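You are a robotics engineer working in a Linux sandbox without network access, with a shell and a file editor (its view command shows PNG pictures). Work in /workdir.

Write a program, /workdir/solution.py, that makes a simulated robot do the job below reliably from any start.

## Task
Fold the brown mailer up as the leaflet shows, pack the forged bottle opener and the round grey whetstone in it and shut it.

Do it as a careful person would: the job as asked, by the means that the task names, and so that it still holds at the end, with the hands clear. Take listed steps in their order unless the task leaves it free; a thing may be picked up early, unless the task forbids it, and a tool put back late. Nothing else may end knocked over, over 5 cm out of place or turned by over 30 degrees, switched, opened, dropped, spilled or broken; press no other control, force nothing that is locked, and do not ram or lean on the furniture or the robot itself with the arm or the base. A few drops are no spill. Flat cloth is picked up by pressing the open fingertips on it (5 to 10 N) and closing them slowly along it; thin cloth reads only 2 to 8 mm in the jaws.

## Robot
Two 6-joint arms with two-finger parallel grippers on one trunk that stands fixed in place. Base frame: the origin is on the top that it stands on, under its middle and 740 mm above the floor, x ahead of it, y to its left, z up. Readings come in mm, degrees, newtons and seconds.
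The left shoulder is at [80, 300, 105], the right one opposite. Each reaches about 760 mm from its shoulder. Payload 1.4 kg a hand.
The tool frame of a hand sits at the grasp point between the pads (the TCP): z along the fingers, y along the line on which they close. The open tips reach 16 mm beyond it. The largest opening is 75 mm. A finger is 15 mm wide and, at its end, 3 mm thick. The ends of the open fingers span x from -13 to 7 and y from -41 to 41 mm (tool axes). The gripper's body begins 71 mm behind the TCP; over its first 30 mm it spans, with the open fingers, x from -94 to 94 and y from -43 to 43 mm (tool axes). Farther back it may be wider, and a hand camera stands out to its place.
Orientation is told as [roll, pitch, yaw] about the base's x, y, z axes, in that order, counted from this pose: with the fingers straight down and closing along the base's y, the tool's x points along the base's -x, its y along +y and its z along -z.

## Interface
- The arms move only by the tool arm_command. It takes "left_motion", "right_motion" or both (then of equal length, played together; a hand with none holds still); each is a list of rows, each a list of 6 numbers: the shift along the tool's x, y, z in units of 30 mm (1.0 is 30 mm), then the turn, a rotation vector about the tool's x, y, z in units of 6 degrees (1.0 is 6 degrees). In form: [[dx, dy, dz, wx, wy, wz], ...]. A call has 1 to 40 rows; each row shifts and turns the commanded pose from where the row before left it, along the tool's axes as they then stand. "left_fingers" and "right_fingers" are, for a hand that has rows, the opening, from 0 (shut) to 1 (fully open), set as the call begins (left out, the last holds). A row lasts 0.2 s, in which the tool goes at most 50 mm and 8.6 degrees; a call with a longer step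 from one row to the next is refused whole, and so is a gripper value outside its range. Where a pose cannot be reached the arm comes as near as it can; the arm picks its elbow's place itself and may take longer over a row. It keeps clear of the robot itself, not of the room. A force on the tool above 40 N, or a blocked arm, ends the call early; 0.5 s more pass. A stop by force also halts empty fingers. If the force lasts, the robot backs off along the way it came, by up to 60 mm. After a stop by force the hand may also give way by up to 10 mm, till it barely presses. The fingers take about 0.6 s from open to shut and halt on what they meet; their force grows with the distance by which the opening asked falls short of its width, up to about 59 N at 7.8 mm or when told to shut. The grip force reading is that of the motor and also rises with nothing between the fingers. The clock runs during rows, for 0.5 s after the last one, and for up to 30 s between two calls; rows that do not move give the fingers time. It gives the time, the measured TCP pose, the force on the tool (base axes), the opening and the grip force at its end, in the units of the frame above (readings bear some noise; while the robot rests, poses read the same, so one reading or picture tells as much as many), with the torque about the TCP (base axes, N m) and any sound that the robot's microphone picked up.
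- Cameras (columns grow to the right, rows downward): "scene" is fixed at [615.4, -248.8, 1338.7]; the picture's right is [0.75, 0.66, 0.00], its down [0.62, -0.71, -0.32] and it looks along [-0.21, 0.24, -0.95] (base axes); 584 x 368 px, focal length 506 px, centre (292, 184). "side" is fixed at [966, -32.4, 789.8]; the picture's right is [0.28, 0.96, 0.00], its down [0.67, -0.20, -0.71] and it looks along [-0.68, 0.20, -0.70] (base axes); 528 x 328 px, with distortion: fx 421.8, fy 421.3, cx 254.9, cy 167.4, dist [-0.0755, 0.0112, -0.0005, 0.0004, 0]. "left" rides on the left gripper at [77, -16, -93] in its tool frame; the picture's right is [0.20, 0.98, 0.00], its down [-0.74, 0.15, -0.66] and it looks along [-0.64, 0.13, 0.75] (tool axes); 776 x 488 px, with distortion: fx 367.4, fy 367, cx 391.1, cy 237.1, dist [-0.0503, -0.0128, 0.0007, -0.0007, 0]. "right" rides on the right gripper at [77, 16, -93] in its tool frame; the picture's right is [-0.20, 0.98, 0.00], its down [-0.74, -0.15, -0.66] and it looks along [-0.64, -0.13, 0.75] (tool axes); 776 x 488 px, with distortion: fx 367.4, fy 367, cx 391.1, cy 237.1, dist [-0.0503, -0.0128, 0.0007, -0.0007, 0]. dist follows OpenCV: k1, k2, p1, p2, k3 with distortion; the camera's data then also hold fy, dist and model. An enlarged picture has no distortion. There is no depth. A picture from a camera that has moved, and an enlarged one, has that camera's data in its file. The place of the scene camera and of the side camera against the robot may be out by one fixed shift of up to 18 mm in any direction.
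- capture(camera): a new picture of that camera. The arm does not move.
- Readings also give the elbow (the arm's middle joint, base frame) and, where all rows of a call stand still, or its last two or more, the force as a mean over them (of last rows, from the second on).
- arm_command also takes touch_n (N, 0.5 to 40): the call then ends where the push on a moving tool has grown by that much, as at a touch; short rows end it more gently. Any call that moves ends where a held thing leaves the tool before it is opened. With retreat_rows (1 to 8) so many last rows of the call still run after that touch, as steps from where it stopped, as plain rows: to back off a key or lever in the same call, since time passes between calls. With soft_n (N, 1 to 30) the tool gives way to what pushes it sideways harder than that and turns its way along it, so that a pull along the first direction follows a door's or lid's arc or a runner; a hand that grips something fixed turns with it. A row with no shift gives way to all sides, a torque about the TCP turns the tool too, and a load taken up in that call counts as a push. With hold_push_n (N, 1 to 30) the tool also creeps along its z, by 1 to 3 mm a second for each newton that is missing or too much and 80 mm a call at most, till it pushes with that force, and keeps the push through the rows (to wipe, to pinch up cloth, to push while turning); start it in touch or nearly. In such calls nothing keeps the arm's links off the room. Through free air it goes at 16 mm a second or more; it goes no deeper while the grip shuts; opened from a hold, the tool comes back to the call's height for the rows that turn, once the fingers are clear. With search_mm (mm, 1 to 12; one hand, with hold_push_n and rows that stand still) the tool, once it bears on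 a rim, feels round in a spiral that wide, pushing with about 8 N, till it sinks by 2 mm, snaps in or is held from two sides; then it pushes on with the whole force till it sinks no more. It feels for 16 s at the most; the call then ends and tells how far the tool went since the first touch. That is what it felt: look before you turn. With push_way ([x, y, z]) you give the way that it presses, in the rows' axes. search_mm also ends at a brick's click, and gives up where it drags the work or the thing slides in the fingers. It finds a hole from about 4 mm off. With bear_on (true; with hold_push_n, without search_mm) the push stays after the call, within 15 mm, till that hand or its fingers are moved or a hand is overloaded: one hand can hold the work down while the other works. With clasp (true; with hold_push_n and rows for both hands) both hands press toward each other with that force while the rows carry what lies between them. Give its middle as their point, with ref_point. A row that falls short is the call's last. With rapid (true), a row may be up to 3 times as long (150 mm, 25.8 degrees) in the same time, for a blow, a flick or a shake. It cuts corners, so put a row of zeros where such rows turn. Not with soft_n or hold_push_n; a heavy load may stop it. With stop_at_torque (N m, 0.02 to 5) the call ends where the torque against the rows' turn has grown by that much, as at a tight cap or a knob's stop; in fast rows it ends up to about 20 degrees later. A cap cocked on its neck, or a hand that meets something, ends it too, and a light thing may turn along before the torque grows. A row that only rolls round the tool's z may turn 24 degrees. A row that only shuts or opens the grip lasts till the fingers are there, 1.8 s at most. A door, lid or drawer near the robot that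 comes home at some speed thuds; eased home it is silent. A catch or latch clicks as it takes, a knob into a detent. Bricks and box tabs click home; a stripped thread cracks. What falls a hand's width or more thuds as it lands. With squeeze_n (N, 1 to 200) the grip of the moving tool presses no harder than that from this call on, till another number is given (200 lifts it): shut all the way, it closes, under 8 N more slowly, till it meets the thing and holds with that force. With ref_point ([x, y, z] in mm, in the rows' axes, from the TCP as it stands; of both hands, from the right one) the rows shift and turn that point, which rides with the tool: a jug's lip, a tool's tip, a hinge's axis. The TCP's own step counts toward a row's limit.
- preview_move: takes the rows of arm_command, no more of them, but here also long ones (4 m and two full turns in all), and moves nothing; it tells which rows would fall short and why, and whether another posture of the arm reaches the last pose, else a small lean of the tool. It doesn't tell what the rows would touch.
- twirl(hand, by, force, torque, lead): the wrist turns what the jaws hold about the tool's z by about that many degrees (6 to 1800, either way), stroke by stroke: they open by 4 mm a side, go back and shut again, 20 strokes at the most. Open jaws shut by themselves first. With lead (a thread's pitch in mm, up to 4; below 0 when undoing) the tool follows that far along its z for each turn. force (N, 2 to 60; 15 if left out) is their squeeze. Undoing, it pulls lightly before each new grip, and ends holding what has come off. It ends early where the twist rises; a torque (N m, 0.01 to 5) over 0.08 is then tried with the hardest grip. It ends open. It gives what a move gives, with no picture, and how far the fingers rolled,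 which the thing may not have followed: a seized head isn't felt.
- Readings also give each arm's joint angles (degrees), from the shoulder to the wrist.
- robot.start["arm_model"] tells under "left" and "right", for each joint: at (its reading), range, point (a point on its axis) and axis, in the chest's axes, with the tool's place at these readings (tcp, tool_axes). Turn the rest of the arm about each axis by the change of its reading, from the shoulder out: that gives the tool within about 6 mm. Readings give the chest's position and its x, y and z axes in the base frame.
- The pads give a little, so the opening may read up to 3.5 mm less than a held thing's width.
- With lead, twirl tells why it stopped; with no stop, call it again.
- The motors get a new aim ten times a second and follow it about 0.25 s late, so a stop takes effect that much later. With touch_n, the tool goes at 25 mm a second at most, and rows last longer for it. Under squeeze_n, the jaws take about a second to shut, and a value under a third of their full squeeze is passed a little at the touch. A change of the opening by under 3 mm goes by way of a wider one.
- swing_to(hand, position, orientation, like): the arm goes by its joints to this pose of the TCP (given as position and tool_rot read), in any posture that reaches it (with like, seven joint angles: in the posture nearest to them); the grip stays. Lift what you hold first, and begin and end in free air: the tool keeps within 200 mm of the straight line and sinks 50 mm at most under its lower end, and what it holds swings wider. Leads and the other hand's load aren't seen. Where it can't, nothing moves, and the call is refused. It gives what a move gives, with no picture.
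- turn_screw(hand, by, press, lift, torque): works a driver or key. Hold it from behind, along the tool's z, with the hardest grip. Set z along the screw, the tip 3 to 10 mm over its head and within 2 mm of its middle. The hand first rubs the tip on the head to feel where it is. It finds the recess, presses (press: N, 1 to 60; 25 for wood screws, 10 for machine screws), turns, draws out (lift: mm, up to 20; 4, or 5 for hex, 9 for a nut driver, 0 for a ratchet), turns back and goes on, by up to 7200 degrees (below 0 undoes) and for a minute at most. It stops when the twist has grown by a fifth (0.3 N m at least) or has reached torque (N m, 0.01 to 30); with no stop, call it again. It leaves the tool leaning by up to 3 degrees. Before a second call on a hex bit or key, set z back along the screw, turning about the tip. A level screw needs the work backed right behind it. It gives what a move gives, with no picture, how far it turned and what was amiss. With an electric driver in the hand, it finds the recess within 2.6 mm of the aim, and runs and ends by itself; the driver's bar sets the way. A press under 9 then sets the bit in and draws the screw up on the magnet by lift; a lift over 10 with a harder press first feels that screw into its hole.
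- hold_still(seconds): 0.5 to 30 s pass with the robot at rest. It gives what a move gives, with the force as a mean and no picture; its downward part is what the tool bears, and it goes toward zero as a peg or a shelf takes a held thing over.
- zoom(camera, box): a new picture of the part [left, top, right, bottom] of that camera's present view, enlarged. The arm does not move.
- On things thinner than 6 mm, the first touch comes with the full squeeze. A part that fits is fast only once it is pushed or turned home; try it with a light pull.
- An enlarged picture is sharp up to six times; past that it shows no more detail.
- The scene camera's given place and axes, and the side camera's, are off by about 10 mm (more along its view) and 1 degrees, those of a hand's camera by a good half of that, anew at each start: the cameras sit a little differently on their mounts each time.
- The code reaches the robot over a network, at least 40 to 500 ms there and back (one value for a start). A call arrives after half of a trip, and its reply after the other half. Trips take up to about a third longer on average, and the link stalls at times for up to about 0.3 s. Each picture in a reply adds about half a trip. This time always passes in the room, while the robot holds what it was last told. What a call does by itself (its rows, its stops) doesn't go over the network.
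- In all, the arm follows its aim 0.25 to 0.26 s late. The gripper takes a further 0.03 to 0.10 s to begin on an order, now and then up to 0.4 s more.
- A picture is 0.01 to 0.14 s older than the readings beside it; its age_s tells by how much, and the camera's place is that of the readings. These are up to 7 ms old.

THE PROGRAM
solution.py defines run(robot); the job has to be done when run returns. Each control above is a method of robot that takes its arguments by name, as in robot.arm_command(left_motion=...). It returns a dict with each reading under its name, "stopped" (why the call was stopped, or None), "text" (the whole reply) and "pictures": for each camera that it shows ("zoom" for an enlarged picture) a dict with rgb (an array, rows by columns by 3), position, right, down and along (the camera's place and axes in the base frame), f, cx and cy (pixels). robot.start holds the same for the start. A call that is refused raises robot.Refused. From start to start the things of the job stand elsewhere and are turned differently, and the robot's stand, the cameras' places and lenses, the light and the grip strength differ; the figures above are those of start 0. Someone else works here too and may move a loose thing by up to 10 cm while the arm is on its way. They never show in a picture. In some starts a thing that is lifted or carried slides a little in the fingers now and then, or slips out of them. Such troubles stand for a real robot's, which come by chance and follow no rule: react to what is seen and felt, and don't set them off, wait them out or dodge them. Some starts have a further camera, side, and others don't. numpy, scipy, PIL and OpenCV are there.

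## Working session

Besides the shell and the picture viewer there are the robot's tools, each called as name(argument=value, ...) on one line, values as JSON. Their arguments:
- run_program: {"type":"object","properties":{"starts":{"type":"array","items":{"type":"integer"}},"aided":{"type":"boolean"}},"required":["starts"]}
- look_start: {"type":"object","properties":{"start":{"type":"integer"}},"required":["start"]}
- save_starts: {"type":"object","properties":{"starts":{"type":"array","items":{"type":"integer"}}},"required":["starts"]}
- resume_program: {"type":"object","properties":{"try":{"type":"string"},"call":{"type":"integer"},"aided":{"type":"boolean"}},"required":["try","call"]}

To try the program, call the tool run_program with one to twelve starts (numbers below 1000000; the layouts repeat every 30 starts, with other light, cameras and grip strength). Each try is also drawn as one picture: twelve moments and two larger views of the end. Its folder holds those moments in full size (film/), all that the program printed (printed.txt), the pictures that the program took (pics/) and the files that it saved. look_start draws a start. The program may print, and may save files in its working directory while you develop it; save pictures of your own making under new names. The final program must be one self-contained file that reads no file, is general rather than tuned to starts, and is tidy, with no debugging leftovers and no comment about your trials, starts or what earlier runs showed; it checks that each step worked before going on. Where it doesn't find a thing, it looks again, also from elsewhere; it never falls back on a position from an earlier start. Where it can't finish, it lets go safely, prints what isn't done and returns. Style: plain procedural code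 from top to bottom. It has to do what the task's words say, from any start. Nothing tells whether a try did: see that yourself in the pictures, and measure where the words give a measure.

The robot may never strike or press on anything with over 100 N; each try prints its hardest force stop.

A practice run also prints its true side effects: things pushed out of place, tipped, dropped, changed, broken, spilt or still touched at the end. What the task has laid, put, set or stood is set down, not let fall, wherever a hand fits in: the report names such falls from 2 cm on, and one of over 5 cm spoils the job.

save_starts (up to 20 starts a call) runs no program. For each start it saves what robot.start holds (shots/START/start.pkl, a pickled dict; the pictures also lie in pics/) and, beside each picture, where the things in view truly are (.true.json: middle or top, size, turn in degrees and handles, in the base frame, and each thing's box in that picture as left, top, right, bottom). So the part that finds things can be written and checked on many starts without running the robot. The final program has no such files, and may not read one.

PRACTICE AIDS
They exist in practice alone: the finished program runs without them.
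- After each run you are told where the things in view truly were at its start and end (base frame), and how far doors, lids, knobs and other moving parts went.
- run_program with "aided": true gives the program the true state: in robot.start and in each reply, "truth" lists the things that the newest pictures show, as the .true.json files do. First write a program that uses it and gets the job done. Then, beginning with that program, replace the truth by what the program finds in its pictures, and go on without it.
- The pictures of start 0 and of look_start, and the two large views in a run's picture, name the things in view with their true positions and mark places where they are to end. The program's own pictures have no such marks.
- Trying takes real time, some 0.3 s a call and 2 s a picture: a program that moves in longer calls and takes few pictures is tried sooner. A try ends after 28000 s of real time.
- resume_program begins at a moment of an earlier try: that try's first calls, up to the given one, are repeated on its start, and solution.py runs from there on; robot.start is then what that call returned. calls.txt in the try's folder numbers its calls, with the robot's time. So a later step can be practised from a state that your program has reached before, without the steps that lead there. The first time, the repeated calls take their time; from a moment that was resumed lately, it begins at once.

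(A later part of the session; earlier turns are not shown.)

```bash
cd /workdir; cat dev/fold.py dev/pack.py
```

```text
def porch(s, camera=45):
    """Where the hand on side s waits and looks, clear of the flaps."""
    return pose([190 * s, -5, 95], posed(s, 18, -8, camera))


def withdraw(s, shift, *way, end=True):
    """Takes a hand off the card by a shift, then along that way to its porch."""
    hand = HAND[s]
    place, axes = hand_pose(hand)
    ease = [pose(place, axes, push=-3 * UP), pose(place + 3 * UP, axes)] if state["extra"][hand].any() else []
    move(hand, ease + [pose(place + shift, axes), *way] + [porch(s)] * end, step=25, turn=8)


def hold(s, place, axes, force=20, way=(), up=70, loose=None, opening=0):
    """Presses the mailer on the table with a hand's shut fingers."""
    place = np.array(place, float)
    move(HAND[s], [*way, pose(place + up * UP, axes), pose(place + 22 * UP, axes)], opening, step=25, turn=8)
    doubt(3, 1.5)
    look(HAND[s], loose)
    move(HAND[s], [pose(place + 5 * UP, axes), pose(place - UP, axes)] + [pose(place - UP, axes, push=-k * force * UP) for k in (0.4, 0.7, 1)], step=8)


def behind_front(angle, out, push=0.0, away=0.0, up=0.0, opening=40):
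    """The right hand's nearer finger on the front wall: at its edge while it is low, then on its outer face."""
    axes = spin(X, 15) @ posed(1, out, 0, 0)
    depth = np.clip(58.6 * np.sin(np.radians(angle)) - 4, 4, 15) if angle < 75 else 0
    place = on_panel("front", {"front": angle}, 25, -111.1 + 14 * (angle >= 75))[0]
    point = [0, -np.sign(axes[1, 1]) * opening / 2, 16 - depth]
    return pose(place - away * Y + up * UP, axes, point, push * spin(-X, angle - 90 if angle > 90 else -(90 - angle) / 3) @ Y)


def grasp_front():
    """Draws the front wall upright and takes it between the right hand's fingers."""
    angle = fold("front")
    move("right", [behind_front(angle, 30, away=12, up=60), behind_front(angle, 30, away=12, up=14)], 40)
    doubt(2, 1)
    look("right", {"front": 5})
    angle = fold("front")
    move("right", [behind_front(angle, 30, away=9), behind_front(angle, 30, 1)], step=6); say("met", "right")
    for angles in (np.arange(angle, 50, 8), (54, 64, 74, 88)):
        move("right", [behind_front(a, 24 + a / 4, 2.5) for a in angles], step=6); say("drawn", "right")
    move("right", [behind_front(88, 46, opening=12)], 12)
    move("right", [cranked(0, -10)], step=10)
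    grip("right", 0); say("gripped", "right")
    state["folds"]["front"] = 80


def cranked(back, roll, slid=0.0, press=0.0, drive=0.0, away=0.0):
    """The right hand on the front wall, with the base swung up about the back crease; it rolls as far as it can."""
    base, axes = spin(-X, back), posed(1, 48, 0, 0)
    for less in range(25):
        turn = spin(-X, roll - less)
        place = [25, 52.5 - slid, CARD / 2] + base @ Y * -105 + turn @ (32 * UP - away * axes[:, 2])
        waypoint = pose(place, turn @ axes, push=base @ (press * Y + drive * UP))
        if solve("right", waypoint)[2] > 1.5:
            break
    return waypoint


def raise_front():
    """Folds the front wall well past upright with a fingertip, so that it stays standing."""
    angle = fold("front")
    move("right", [behind_front(angle, 30, away=12, up=40), behind_front(angle, 30, away=8)], 40)
    move("right", [behind_front(a, 30, 2) for a in np.arange(angle, 130, 10)] + [behind_front(142, 30, 4)], step=10); say("over", "right"); shot("front", (500, -100, 200))
    call("hold_still", seconds=12)
    move("right", [behind_front(a, 30) for a in (125, 100, 70)] + [behind_front(70, 30, away=6, up=40)], step=15)
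    state["folds"]["front"] = 78
    look("right", {"front": 8}); say("front", "right")


def raise_back():
    """Creases the back wall: with it flat on the table, the base is swung right over it by the front wall."""
    withdraw(-1, [-20, 20, 30], end=False)
    move("right", [cranked(0, 4, 40, 0, -1)], step=10); say("nearer", "right")
    state["belief"][:2] -= 40 * box_frame()[1][:2, 1]
    state["folds"]["front"] = 94
    doubt(4, 2)
    hold(-1, [-50, 82, CARD], posed(-1, 33, 28, 8), 16, up=30)
    move("right", [cranked(back, 4 + back / 5, 0, back / 18, 0.5 + back / 40) for back in range(8, 109, 10)], step=14); say("cranked", "right", "left"); shot("cranked", (500, -100, 200))
    withdraw(-1, [-25, 22, 15], pose([-215, 140, 80], posed(-1, 30, 15, 8)), pose([-260, 110, 130], posed(-1, 25, 0, 8)), end=False); say("left", "right")
    for back, roll in ((120, 32), (132, 39), (143, 45)):
        move("right", [cranked(back, roll, 0, 5, back / 32)], step=12); say("over", "right")
    move("right", [cranked(150, 45, 0, 5, 7)], step=12); say("over", "right")
    call("hold_still", seconds=25)
    move("right", [cranked(back, 4 + back / 4.5) for back in (126, 110, 90, 70, 50, 30, 15, 0)], step=16); say("flat", "right"); shot("flat", (500, -100, 200))
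    move("right", [cranked(0, -10, -40, 0, -1)], step=10)
    state["belief"][:2] += 40 * box_frame()[1][:2, 1]
    state["folds"].update(back=72, front=80)
    doubt(4, 2)
    hold(-1, [-60, 22, CARD], posed(-1, 30, -3, 0), way=[porch(-1)], up=90, loose={"back": 8, "lid": 4})
    grip("right", 30)
    move("right", [cranked(0, -12, away=65)]); say("free")
    state["folds"].update(front=45)
    look("right", {"front": 10, "back": 8}); say("free"); shot("free", (500, -100, 200))


def fold_ear(s, wall):
    """Sweeps an ear far round with a fingertip, so that it stays turned in."""
    hand, name, sy = HAND[s], wall + " ear" + TAG[s], 1 if wall == "back" else -1
    stance = {"front": [(42, -13, 110), (44, -13, 110), (46, -13, 110), (48, -13, 112), (48, -13, 115)],
              "back": [(60, 0, 80), (58, -10, 95), (54, -18, 112), (50, -25, 125), (45, -28, 133)]}[wall]

    def behind(angle, off=3.0, push=0.0, shift=(0, 0, 0)):
        place, panel = on_panel(name, {name: angle}, s * 129, sy * 74.5, off)
        axes = posed(s, *[np.interp(angle, (0, 35, 70, 105, 140), values) for values in zip(*stance)])
        return pose(place + np.array(shift) * [s, 1, 1], axes, push=push * panel[:, 2])

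    move(hand, [pose([195 * s, sy * 45, 70], behind(0)[1]), behind(0, 18, 0, (42, 0, 26))], 0, step=25, turn=8)
    doubt(2, 1)
    look(hand, {wall: 4, name: 4})
    move(hand, [behind(0, 16)] + [behind(a, 3, 1.2) for a in range(0, 131, 15)] + [behind(142, 3, 1.6)], step=12, rest=15); say("swept", hand); shot(name, (400 * s, -200, 300))
    move(hand, [behind(a, 4) for a in (125, 100, 75)] + [behind(60, 10), behind(60, 14, 0, (30, 0, 25))], step=14)
    state["folds"][name] = 78
    look(hand, {wall: 6, name: 8}); say("ear", hand)


def fold_ears(s):
    fold_ear(s, "front")
    fold_ear(s, "back")
    move(HAND[s], [porch(s)], step=25, turn=8)


def on_wall(s, tip=0.0, shift=0.0, press=0.0, away=0.0):
    """The hand on side s with the front wall between its fingers; the mailer tipped toward that side, or shifted."""
    axes = spin(X, 90 - fold("front")) @ posed(s, 33, 0, 0)
    place = on_panel("front", {}, 38 * s, -84.5, -CARD / 2)[0] - away * axes[:, 2]
    edge, turn = X * 99 * s, spin(s * Y, tip)
    return pose(edge + turn @ (place - edge) + shift * X, turn @ axes, push=-press * UP)


def grasp_wall(s, least):
    """Takes the front wall between the fingers of the hand on side s and holds it at least that steep."""
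    hand = HAND[s]
    move(hand, [pose([110 * s, -60, 120], posed(s, 30, -8, 10)), on_wall(s, away=58)], 36, step=25, turn=8)
    doubt(3, 1.5)
    look(hand, {"front": 8})
    move(hand, [on_wall(s)], step=10)
    grip(hand, 0)
    state["folds"]["front"] = max(fold("front"), least)
    move(hand, [on_wall(s, press=3)], step=10); say("holding", hand)


def let_go_wall(s):
    move(HAND[s], [on_wall(s)])
    state["folds"]["front"] = 83
    move(HAND[s], [on_wall(s)], rest=1)
    grip(HAND[s], 20)
    move(HAND[s], [on_wall(s, away=60)], step=15)


def follow(hand, x):
    """The mailer has gone along its length with this hand, which is at x on it."""
    state["belief"][:2] += (hand_pose(hand)[0][0] - x) * box_frame()[1][:2, 0]


def shift_mailer(s, aside):
    """The hand that holds the front wall slides the mailer along its length, to that far from the bench."""
    move(HAND[s], [on_wall(s, shift=aside + to_box([*BENCH[:2], 0])[0], press=1)], step=12)
    follow(HAND[s], on_wall(s)[0][0])
    doubt(4, 2)


def press_ears(s):
    """Presses both ears on side s down with the two fingertips, which holds the front and back walls upright."""
    hand, ears = HAND[s], {"front ear" + TAG[s]: -1, "back ear" + TAG[s]: 1}

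    def astride(walls, up=0.0, force=0.0):
        front, back = (on_panel(name, walls, 132.2 * s, 99.4 * sy, -CARD / 2)[0] for name, sy in ears.items())
        across = unit(back - front)
        axes = pointing(np.cross(across, np.cross(posed(s, 25, 0, 0)[:, 2], across)), s * np.cross(across, UP))
        return pose((front + back) / 2 + up * UP, axes, push=-force * UP), np.linalg.norm(back - front) - 3

    loose = {"front": 4, "back": 3, **dict.fromkeys(ears, 8)}
    for up in (50, 14):
        waypoint, opening = astride({}, up)
        move(hand, [waypoint], opening)
        doubt(2, 1)
        look(hand, loose)
    waypoint, opening = astride({})
    move(hand, [astride({}, 5)[0], waypoint, astride({}, 0, 5)[0]], opening, step=5); say("landed", hand)
    for t in (0.5, 1):
        waypoint, opening = astride({name: fold(name) + t * (goal - fold(name)) for name, goal in zip(loose, (93, 93, 90, 90))}, 0, 7)
        move(hand, [waypoint], opening, step=3, squeeze_n=8); say("pressed", hand)
    state["folds"].update(front=90, back=90)


def over_side(s, at, outer, curl, out, front, opening, push=0.0, off=2.0):
    """The hand on side s with its inner fingertip on the side flap, that far from the mailer's middle."""
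    tag, top = TAG[s], min(curl * 0.5, 60)
    folds = {"outer" + tag: outer, "top" + tag: top, "inner" + tag: curl - top}
    place, panel = on_panel(("outer" if at < 160 else "inner") + tag, folds, at * s, -5, off)
    axes = posed(s, out, -front, 90)
    return pose(place, axes, TIP + Y * np.sign(-s * axes[0, 1]) * opening / 2, push * panel[:, 2])


def raise_side(s, least):
    """One hand tips the mailer, so that the other gets a finger under the side flap and sweeps it up and over."""
    hand, holder = HAND[s], HAND[-s]
    grasp_wall(-s, least)
    shift_mailer(-s, -s * 30)
    start = over_side(s, 153, 33, 0, 50, 0, 24)
    move(hand, [pose([250 * s, 5, 80], posed(s, 42, 0, 90))], 24, step=25, turn=8)
    look(hand, {"back": 5}); say("shifted", hand, holder)
    before = hand_pose(holder)[0][0]
    move(holder, [on_wall(-s, tip=23)], turn=4); say("tipped", holder)
    move(hand, [pose([215 * s, -5, 45], *start[1:3]), start], step=15); shot("under", (0, -500, 200))
    move(holder, [on_wall(-s), on_wall(-s, press=16)], turn=4); say("lowered", hand, holder); shot("lowered", (0, -500, 200))
    follow(holder, before)
    rows = ((153, 48, 0, 48, 2), (153, 62, 0, 45, 5), (153, 76, 0, 42, 8))
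    move(hand, [over_side(s, *row, 24, 1.5) for row in rows], step=8); say("raised", hand); shot("raised", (0, -500, 200))
    state["folds"]["front"] = 92
    move(holder, [on_wall(-s, press=16)])
    rows = ((170, 80, 6, 38, 11), (184, 88, 22, 34, 14), (194, 92, 46, 32, 16), (194, 94, 70, 28, 21), (194, 94, 96, 26, 26))
    move(hand, [over_side(s, *row, 60, 1.2) for row in rows], 60, step=9); say("over", hand, holder)
    move(hand, [over_side(s, 194, 92, 102, 24, 27, 48, 1.5)], 48, step=8); say("caught", hand, holder)
    let_go_wall(-s)
    state["folds"].update({name + TAG[s]: angle for name, angle in (("outer", 88), ("top", 70), ("inner", 32), ("front ear", 90), ("back ear", 90))})
    shot("caught", (200, -500, 200)); mark("over" + TAG[s])


def roll_side(s):
    """Pinches the inner side wall down over the ears. Rolling the shut fingers outward lifts its tabs
    over the floor; rolling them inward drives the tabs into their slots."""
    hand, tag = HAND[s], TAG[s]

    def rolled(out, force=0.0):
        return pose(place, posed(s, out, -27, 90), push=-force * UP)

    for curl, out, opening in ((116, 19, 41), (132, 8, 35), (146, -4, 30), (152, -13, 27)):
        move(hand, [over_side(s, 192, 90, curl, out, 27, opening, off=0)], opening, step=8, rest=1, squeeze_n=30); say("pinch", hand); fine(tag)
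        follow(hand, hand_goal(hand)[0])
    place = hand_pose(hand)[0] + 3 * s * X + 2 * UP
    move(hand, [rolled(-13)], 0, rest=2); say("shut", hand); fine(tag)
    for out in (-7, -2, 3, 8):
        move(hand, [rolled(out)], turn=1); say("roll", hand); fine(tag)
        if width(hand) < 10:
            break
    place = hand_pose(hand)[0]
    for out in (-9, -13, -17):
        move(hand, [rolled(out, 8)], turn=1); say("back", hand); fine(tag)
        if "click" in state["reply"]["text"]:
            break
    move(hand, [rolled(-8)], 26, rest=1, squeeze_n=200); say("opened", hand); fine(tag)
    mark("rolled" + tag)
    follow(hand, 95.5 * s + hand_pose(hand)[0][0] - place[0])
    place = np.array([93.0 * s, -5, 62])
    move(hand, [pose(place + 14 * UP, rolled(0)[1])], step=10)
    move(hand, [pose(place + 10 * UP, rolled(0)[1])], 0, rest=2)
    move(hand, [rolled(0, force) for force in (0, 6, 11, 16)], step=4); say("home", hand); fine(tag)
    state["folds"].update({name + tag: 90 for name in ("outer", "top", "inner", "front ear", "back ear")}, front=84, back=85)


def close_sides():
    for s in (1, -1):
        raise_side(s, 77 if s == 1 else 83)
        kept = state["belief"][:3].copy()
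        if s == 1:
            press_ears(-s)
        else:
            hold(-s, [-95 * s, -18, 62], posed(-s, 43, -16, 90), 12, up=50)
        state["belief"][:3] = kept
        mark("pressed" + TAG[s])
        roll_side(s)
        withdraw(s, [15 * s, -10, 40])
        withdraw(-s, [-10 * s, 0, 40])
        doubt(5, 2)
        look(HAND[s], {"front": 6, "back": 6}); say("side"); shot("side", (0, -500, 300)); fine(TAG[s])
        mark("side" + TAG[s])


def beside(s):
    """Where the hand on side s sees the whole open mailer."""
    return pose([185 * s, -15, 150], posed(s, 38, -8, 55))


def steady(s):
    """The hand on side s presses two fingertips on its side wall."""
    hold(s, [94 * s, -24, 65], posed(s, 54, 0, 0), 14, up=45, opening=32)


def crease_tuck(s):
    """Pinches the tuck and bends it forward, then sweeps it on toward the lid with a fingertip."""
    hand = HAND[s]

    def held(folds, away=0.0):
        place, panel = on_panel("tuck", folds, 45 * s, 233, -CARD / 2)
        axes = pointing(panel @ [-s, -1, 0], panel @ [s, -1, 0])
        return pose(place - away * axes[:, 2], axes)

    def behind(angle, off=3.0, push=0.0):
        *lean, lid = [np.interp(angle, (40, 70, 100, 130, 165), values) for values in ((35, 35, 38, 38, 34), (0, -5, -18, -25, -32), (20, 20, 15, 15, 15), (3, 16, 10, 0, -4))]
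        place, panel = on_panel("tuck", {"lid": lid, "tuck": angle}, 35 * s, 254, off)
        return pose(place, posed(s, *lean), push=push * panel[:, 2])

    move(hand, [pose([170 * s, -10, 170], posed(s, 45, -15, 20)), pose([125 * s, 5, 215], posed(s, 48, -15, 10))], 34, step=25, turn=8)
    doubt(2, 1)
    look(hand, {"back": 3, "lid": 3, "tuck": 3}); say("over", hand)
    move(hand, [held({}, 62), held({})], step=12); say("astride", hand); shot("astride", (500, -200, 300), (0, 0, 120))
    grip(hand, 0, 25)
    state["folds"]["back"] = 91
    move(hand, [held({"lid": 6, "tuck": a}) for a in range(0, 81, 16)], turn=5, rest=12); say("bent", hand); shot("bent", (500, -200, 300), (0, 0, 120))
    move(hand, [held({"lid": 3, "tuck": a}) for a in (60, 42)])
    grip(hand, 24)
    move(hand, [held({"lid": 3, "tuck": 42}, 65)], step=15)
    state["folds"].update(tuck=42, lid=0, back=88)
    move(hand, [behind(40, 45)], 0); 
    look(hand, {"back": 3, "lid": 4, "tuck": 8}); say("above", hand); shot("above", (500, -200, 300), (0, 0, 120))
    state["folds"]["back"] = 91
    move(hand, [behind(40, 14)] + [behind(a, 3, 1.2) for a in range(40, 101, 15)], step=10); say("100", hand); shot("100", (500, -200, 300), (0, 0, 120))
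    for a in (115, 130):
        move(hand, [behind(a, 3, 2.5)], step=8); say("swept %d" % a, hand)
    call("hold_still", seconds=5); say("dwelt", hand); shot("dwelt", (500, -200, 300), (0, 0, 120))
    move(hand, [behind(a, 4) for a in (115, 100, 80)] + [behind(60, 10), pose([125 * s, -10, 205], posed(s, 45, -10, 20))], step=14)
    state["folds"].update(tuck=68, back=88)
    look(hand, {"back": 3, "lid": 4, "tuck": 10}); say("tuck", hand)


def crease_wings():
    """Each hand pinches a wing of the lid. In turn, one holds the lid while the other bends its wing past square."""
    def held(s, angle, away=0.0, up=3.0):
        name = "wing" + TAG[s]
        place, panel = on_panel(name, {name: angle}, 120 * s, 173, -CARD / 2)
        axes = pointing(panel @ [-0.65 * s, -1, 0], panel @ X * s)
        return pose(place - away * axes[:, 2] + up * UP, axes)

    both({HAND[s]: [pose([190 * s, -5, 150], posed(s, 32, -8, 50))] for s in HAND}, step=25, turn=8, fingers=dict.fromkeys(SIDE, 40))
    doubt(3, 1.5)
    for s in HAND:
        look(HAND[s], {"back": 3, "lid": 4, "wing" + TAG[s]: 4})
    rest = {s: fold("wing" + TAG[s]) for s in HAND}
    both({HAND[s]: [held(s, rest[s], 55), held(s, rest[s], up=0)] for s in HAND}, step=14); say("astride", *SIDE); shot("astride", (500, -200, 300), (0, 0, 120))
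    both(dict.fromkeys(SIDE, []), fingers=dict.fromkeys(SIDE, 0), rest=2, squeeze_n=30); say("gripped", *SIDE)
    both({HAND[s]: [held(s, rest[s])] for s in HAND})
    for s in HAND:
        move(HAND[s], [held(s, a) for a in np.linspace(rest[s], 104, 8)], turn=6, rest=15); say("bent", *SIDE); shot("bent", (500, -200, 300), (0, 0, 120))
        move(HAND[s], [held(s, a) for a in (90, 70, 50, 40)])
    both({HAND[s]: [held(s, 50)] for s in HAND}, fingers=dict.fromkeys(SIDE, 26), rest=2, squeeze_n=200)
    both({HAND[s]: [held(s, 50, 50), pose([180 * s, -15, 150], posed(s, 38, -8, 55))] for s in HAND}, step=18)
    state["folds"].update({"wing+": 58, "wing-": 58})
    doubt(3, 1.5)
    for s in HAND:
        look(HAND[s], {"back": 3, "lid": 4, "wing" + TAG[s]: 8})
    say("wings")


def fold_wing(s):
    """Sweeps a creased wing nearly flat onto the lid, so that it stays square to it."""
    hand, name = HAND[s], "wing" + TAG[s]
    stance = [(55, 2, 48, 125, 6), (52, -16, 38, 125, 5), (45, -38, 18, 125, -1), (42, -48, 10, 125, -4), (42, -55, 5, 125, -6)]

    def behind(angle, off=3.0, push=0.0, shift=(0, 0, 0)):
        *lean, at, lid = [np.interp(angle, (40, 80, 120, 145, 165), values) for values in zip(*stance)]
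        place, panel = on_panel(name, {name: angle, "lid": lid}, s * at, 170, off)
        return pose(place + np.array(shift) * [s, 1, 1], posed(s, *lean), push=push * panel[:, 2])

    move(hand, [beside(s)], 0, step=25, turn=8)
    doubt(2, 1)
    look(hand, {"back": 2, "lid": 4, name: 4}); say("beside", hand)
    first = fold(name) - 10
    move(hand, [behind(first, 12, 0, (30, 0, 8)), behind(first, 12)], step=15); say("behind", hand)
    for a in (first, 65, 80, 100, 120, 135, 150, 162):
        move(hand, [behind(a, 3, 1 + a / 160)], step=10); say("swept %d" % a, hand)
    call("hold_still", seconds=8); say("dwelt", hand)
    move(hand, [behind(a, 4) for a in (150, 125, 100)] + [behind(80, 10), behind(75, 14, 0, (30, -5, 0))], step=14)
    move(hand, [beside(s)], step=25, turn=8)
    state["folds"][name] = 95
    look(hand, {"lid": 6, "wing+": 8, "wing-": 8}); say("wing", hand)


def astride(s, lid, tuck, on_lid, on_tuck, force=0.0, up=0.0):
    """The hand on side s with a fingertip on the lid and one on the tuck, that far from their crease; and its opening."""
    folds = {"lid": lid, "tuck": tuck}
    rear, front = on_panel("lid", folds, 0, 213.3 - on_lid)[0], on_panel("tuck", folds, 0, 213.3 + on_tuck)[0]
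    lean = np.clip(np.degrees(np.arctan2(*(rear - front)[:0:-1])), -8, 20)
    axes, opening = spin(X, lean) @ posed(s, 28, 0, 0), np.linalg.norm(rear - front)
    return pose(front + up * UP, axes, TIP - Y * np.sign(axes[1, 1]) * opening / 2, -force * UP), opening


import os
P = dict(a=32, L=50, l0=-6, l1=20, w=30, f=1.5) | eval(os.environ.get("P", "{}"))
def shut_lid(s):
    """Presses the lid down by its crease, pinches the tuck in behind the front wall and pushes the lid home."""
    hand, watcher = HAND[s], HAND[-s]

    def watch(tag):
        say(tag, hand)

    both({hand: [pose([90 * s, 10, 205], posed(s, 36, -5, 0))], watcher: [beside(-s)]}, step=25, turn=8, fingers={hand: 22})
    doubt(3, 1.5)
    look(watcher, {"back": 3, "lid": 4, "tuck": 6})
    look(hand, {"back": 3, "lid": 4, "tuck": 6}); say("over", hand)
    lid, tuck = fold("lid"), fold("tuck")
    move(hand, [astride(s, lid, tuck, 12, 14, 0, up)[0] for up in (25, 6)], step=12); shot("astride", (500, -200, 300), (0, 0, 100))
    for angle in np.linspace(lid, P["L"], 6):
        state["folds"]["back"] = 90
        move(hand, [astride(s, angle, tuck + 8, 12, 14, 2.5)[0]], step=6); watch("lid %d" % angle)

    def backing(force=0.0, off=0.0):
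        return pose([5 * s, 59 + off, 42], posed(-s, 50, 8, 12), push=-force * Y)

    def behind(angle, lean, opening, force=2.2, up=0.0, pinch=0.0):
        axes = spin(X, lean) @ posed(s, 30, 0, 0)
        return pose(on_panel("lid", {"lid": angle}, 0, 213.3 - P["a"])[0] + up * UP, axes, TIP + Y * np.sign(axes[1, 1]) * opening / 2, pinch * Y - force * UP)

    move(watcher, [pose([-190 * s, 70, 110], posed(-s, 45, 0, 25)), pose([-90 * s, 85, 60], backing()[1]), backing(0, 14)], 0, step=25, turn=8)
    look(watcher, {"lid": 4})
    move(watcher, [backing()], step=5); say("backed", watcher)
    move(hand, [behind(P["L"], P["l0"], 72, up=8)], 72, rest=1)
    move(hand, [behind(P["L"], P["l0"], 72)], step=5); watch("wide"); shot("wide", (500, -200, 300), (0, 0, 100))
    for t in (0.3, 0.5, 0.7, 0.85, 1):
        opening, lean = 72 + t * (P["w"] - 72), P["l0"] + t * (P["l1"] - P["l0"])
        both({hand: [behind(P["L"], lean, opening, pinch=P["f"] * t)], watcher: [backing(P["f"] * t)]}, fingers={hand: opening}, rest=1, squeeze_n=15); watch("pinch")
    shot("pinch", (500, -200, 300), (0, 0, 100))
    for angle in (58, 65, 72):
        move(hand, [behind(angle, np.interp(angle, (P["L"], 72), (P["l1"], 20)), opening, pinch=P["f"])], step=5); watch("lid %d" % angle)
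    shot("in", (500, -200, 300), (0, 0, 100))
    both({hand: [behind(72, 20, 70, 3)], watcher: [backing(0, 3)]}, fingers={hand: 70}, rest=2, squeeze_n=200); watch("opened")
    move(watcher, [backing(0, 14), pose([-90 * s, 85, 60], backing()[1]), pose([-190 * s, 70, 110], posed(-s, 45, 0, 25)), beside(-s)], step=25, turn=8)
    for angle, force in ((78, 3), (84, 3), (90, 3), (90, 6)):
        move(hand, [behind(angle, 20, 70, force)], step=5); watch("lid %d %d" % (angle, force))
    shot("shut", (500, -200, 300), (0, 0, 100))
    call("hold_still", seconds=10)
    mark("shut")
    withdraw(s, [10 * s, 0, 60], pose([120 * s, -10, 150], posed(s, 30, -8, 30)), end=False)
    state["folds"].update(lid=88, tuck=90)
    look(watcher, {"lid": 10}); say("free", hand)
    call("hold_still", seconds=20)
    look(watcher, {"lid": 10}); say("free", hand)
```

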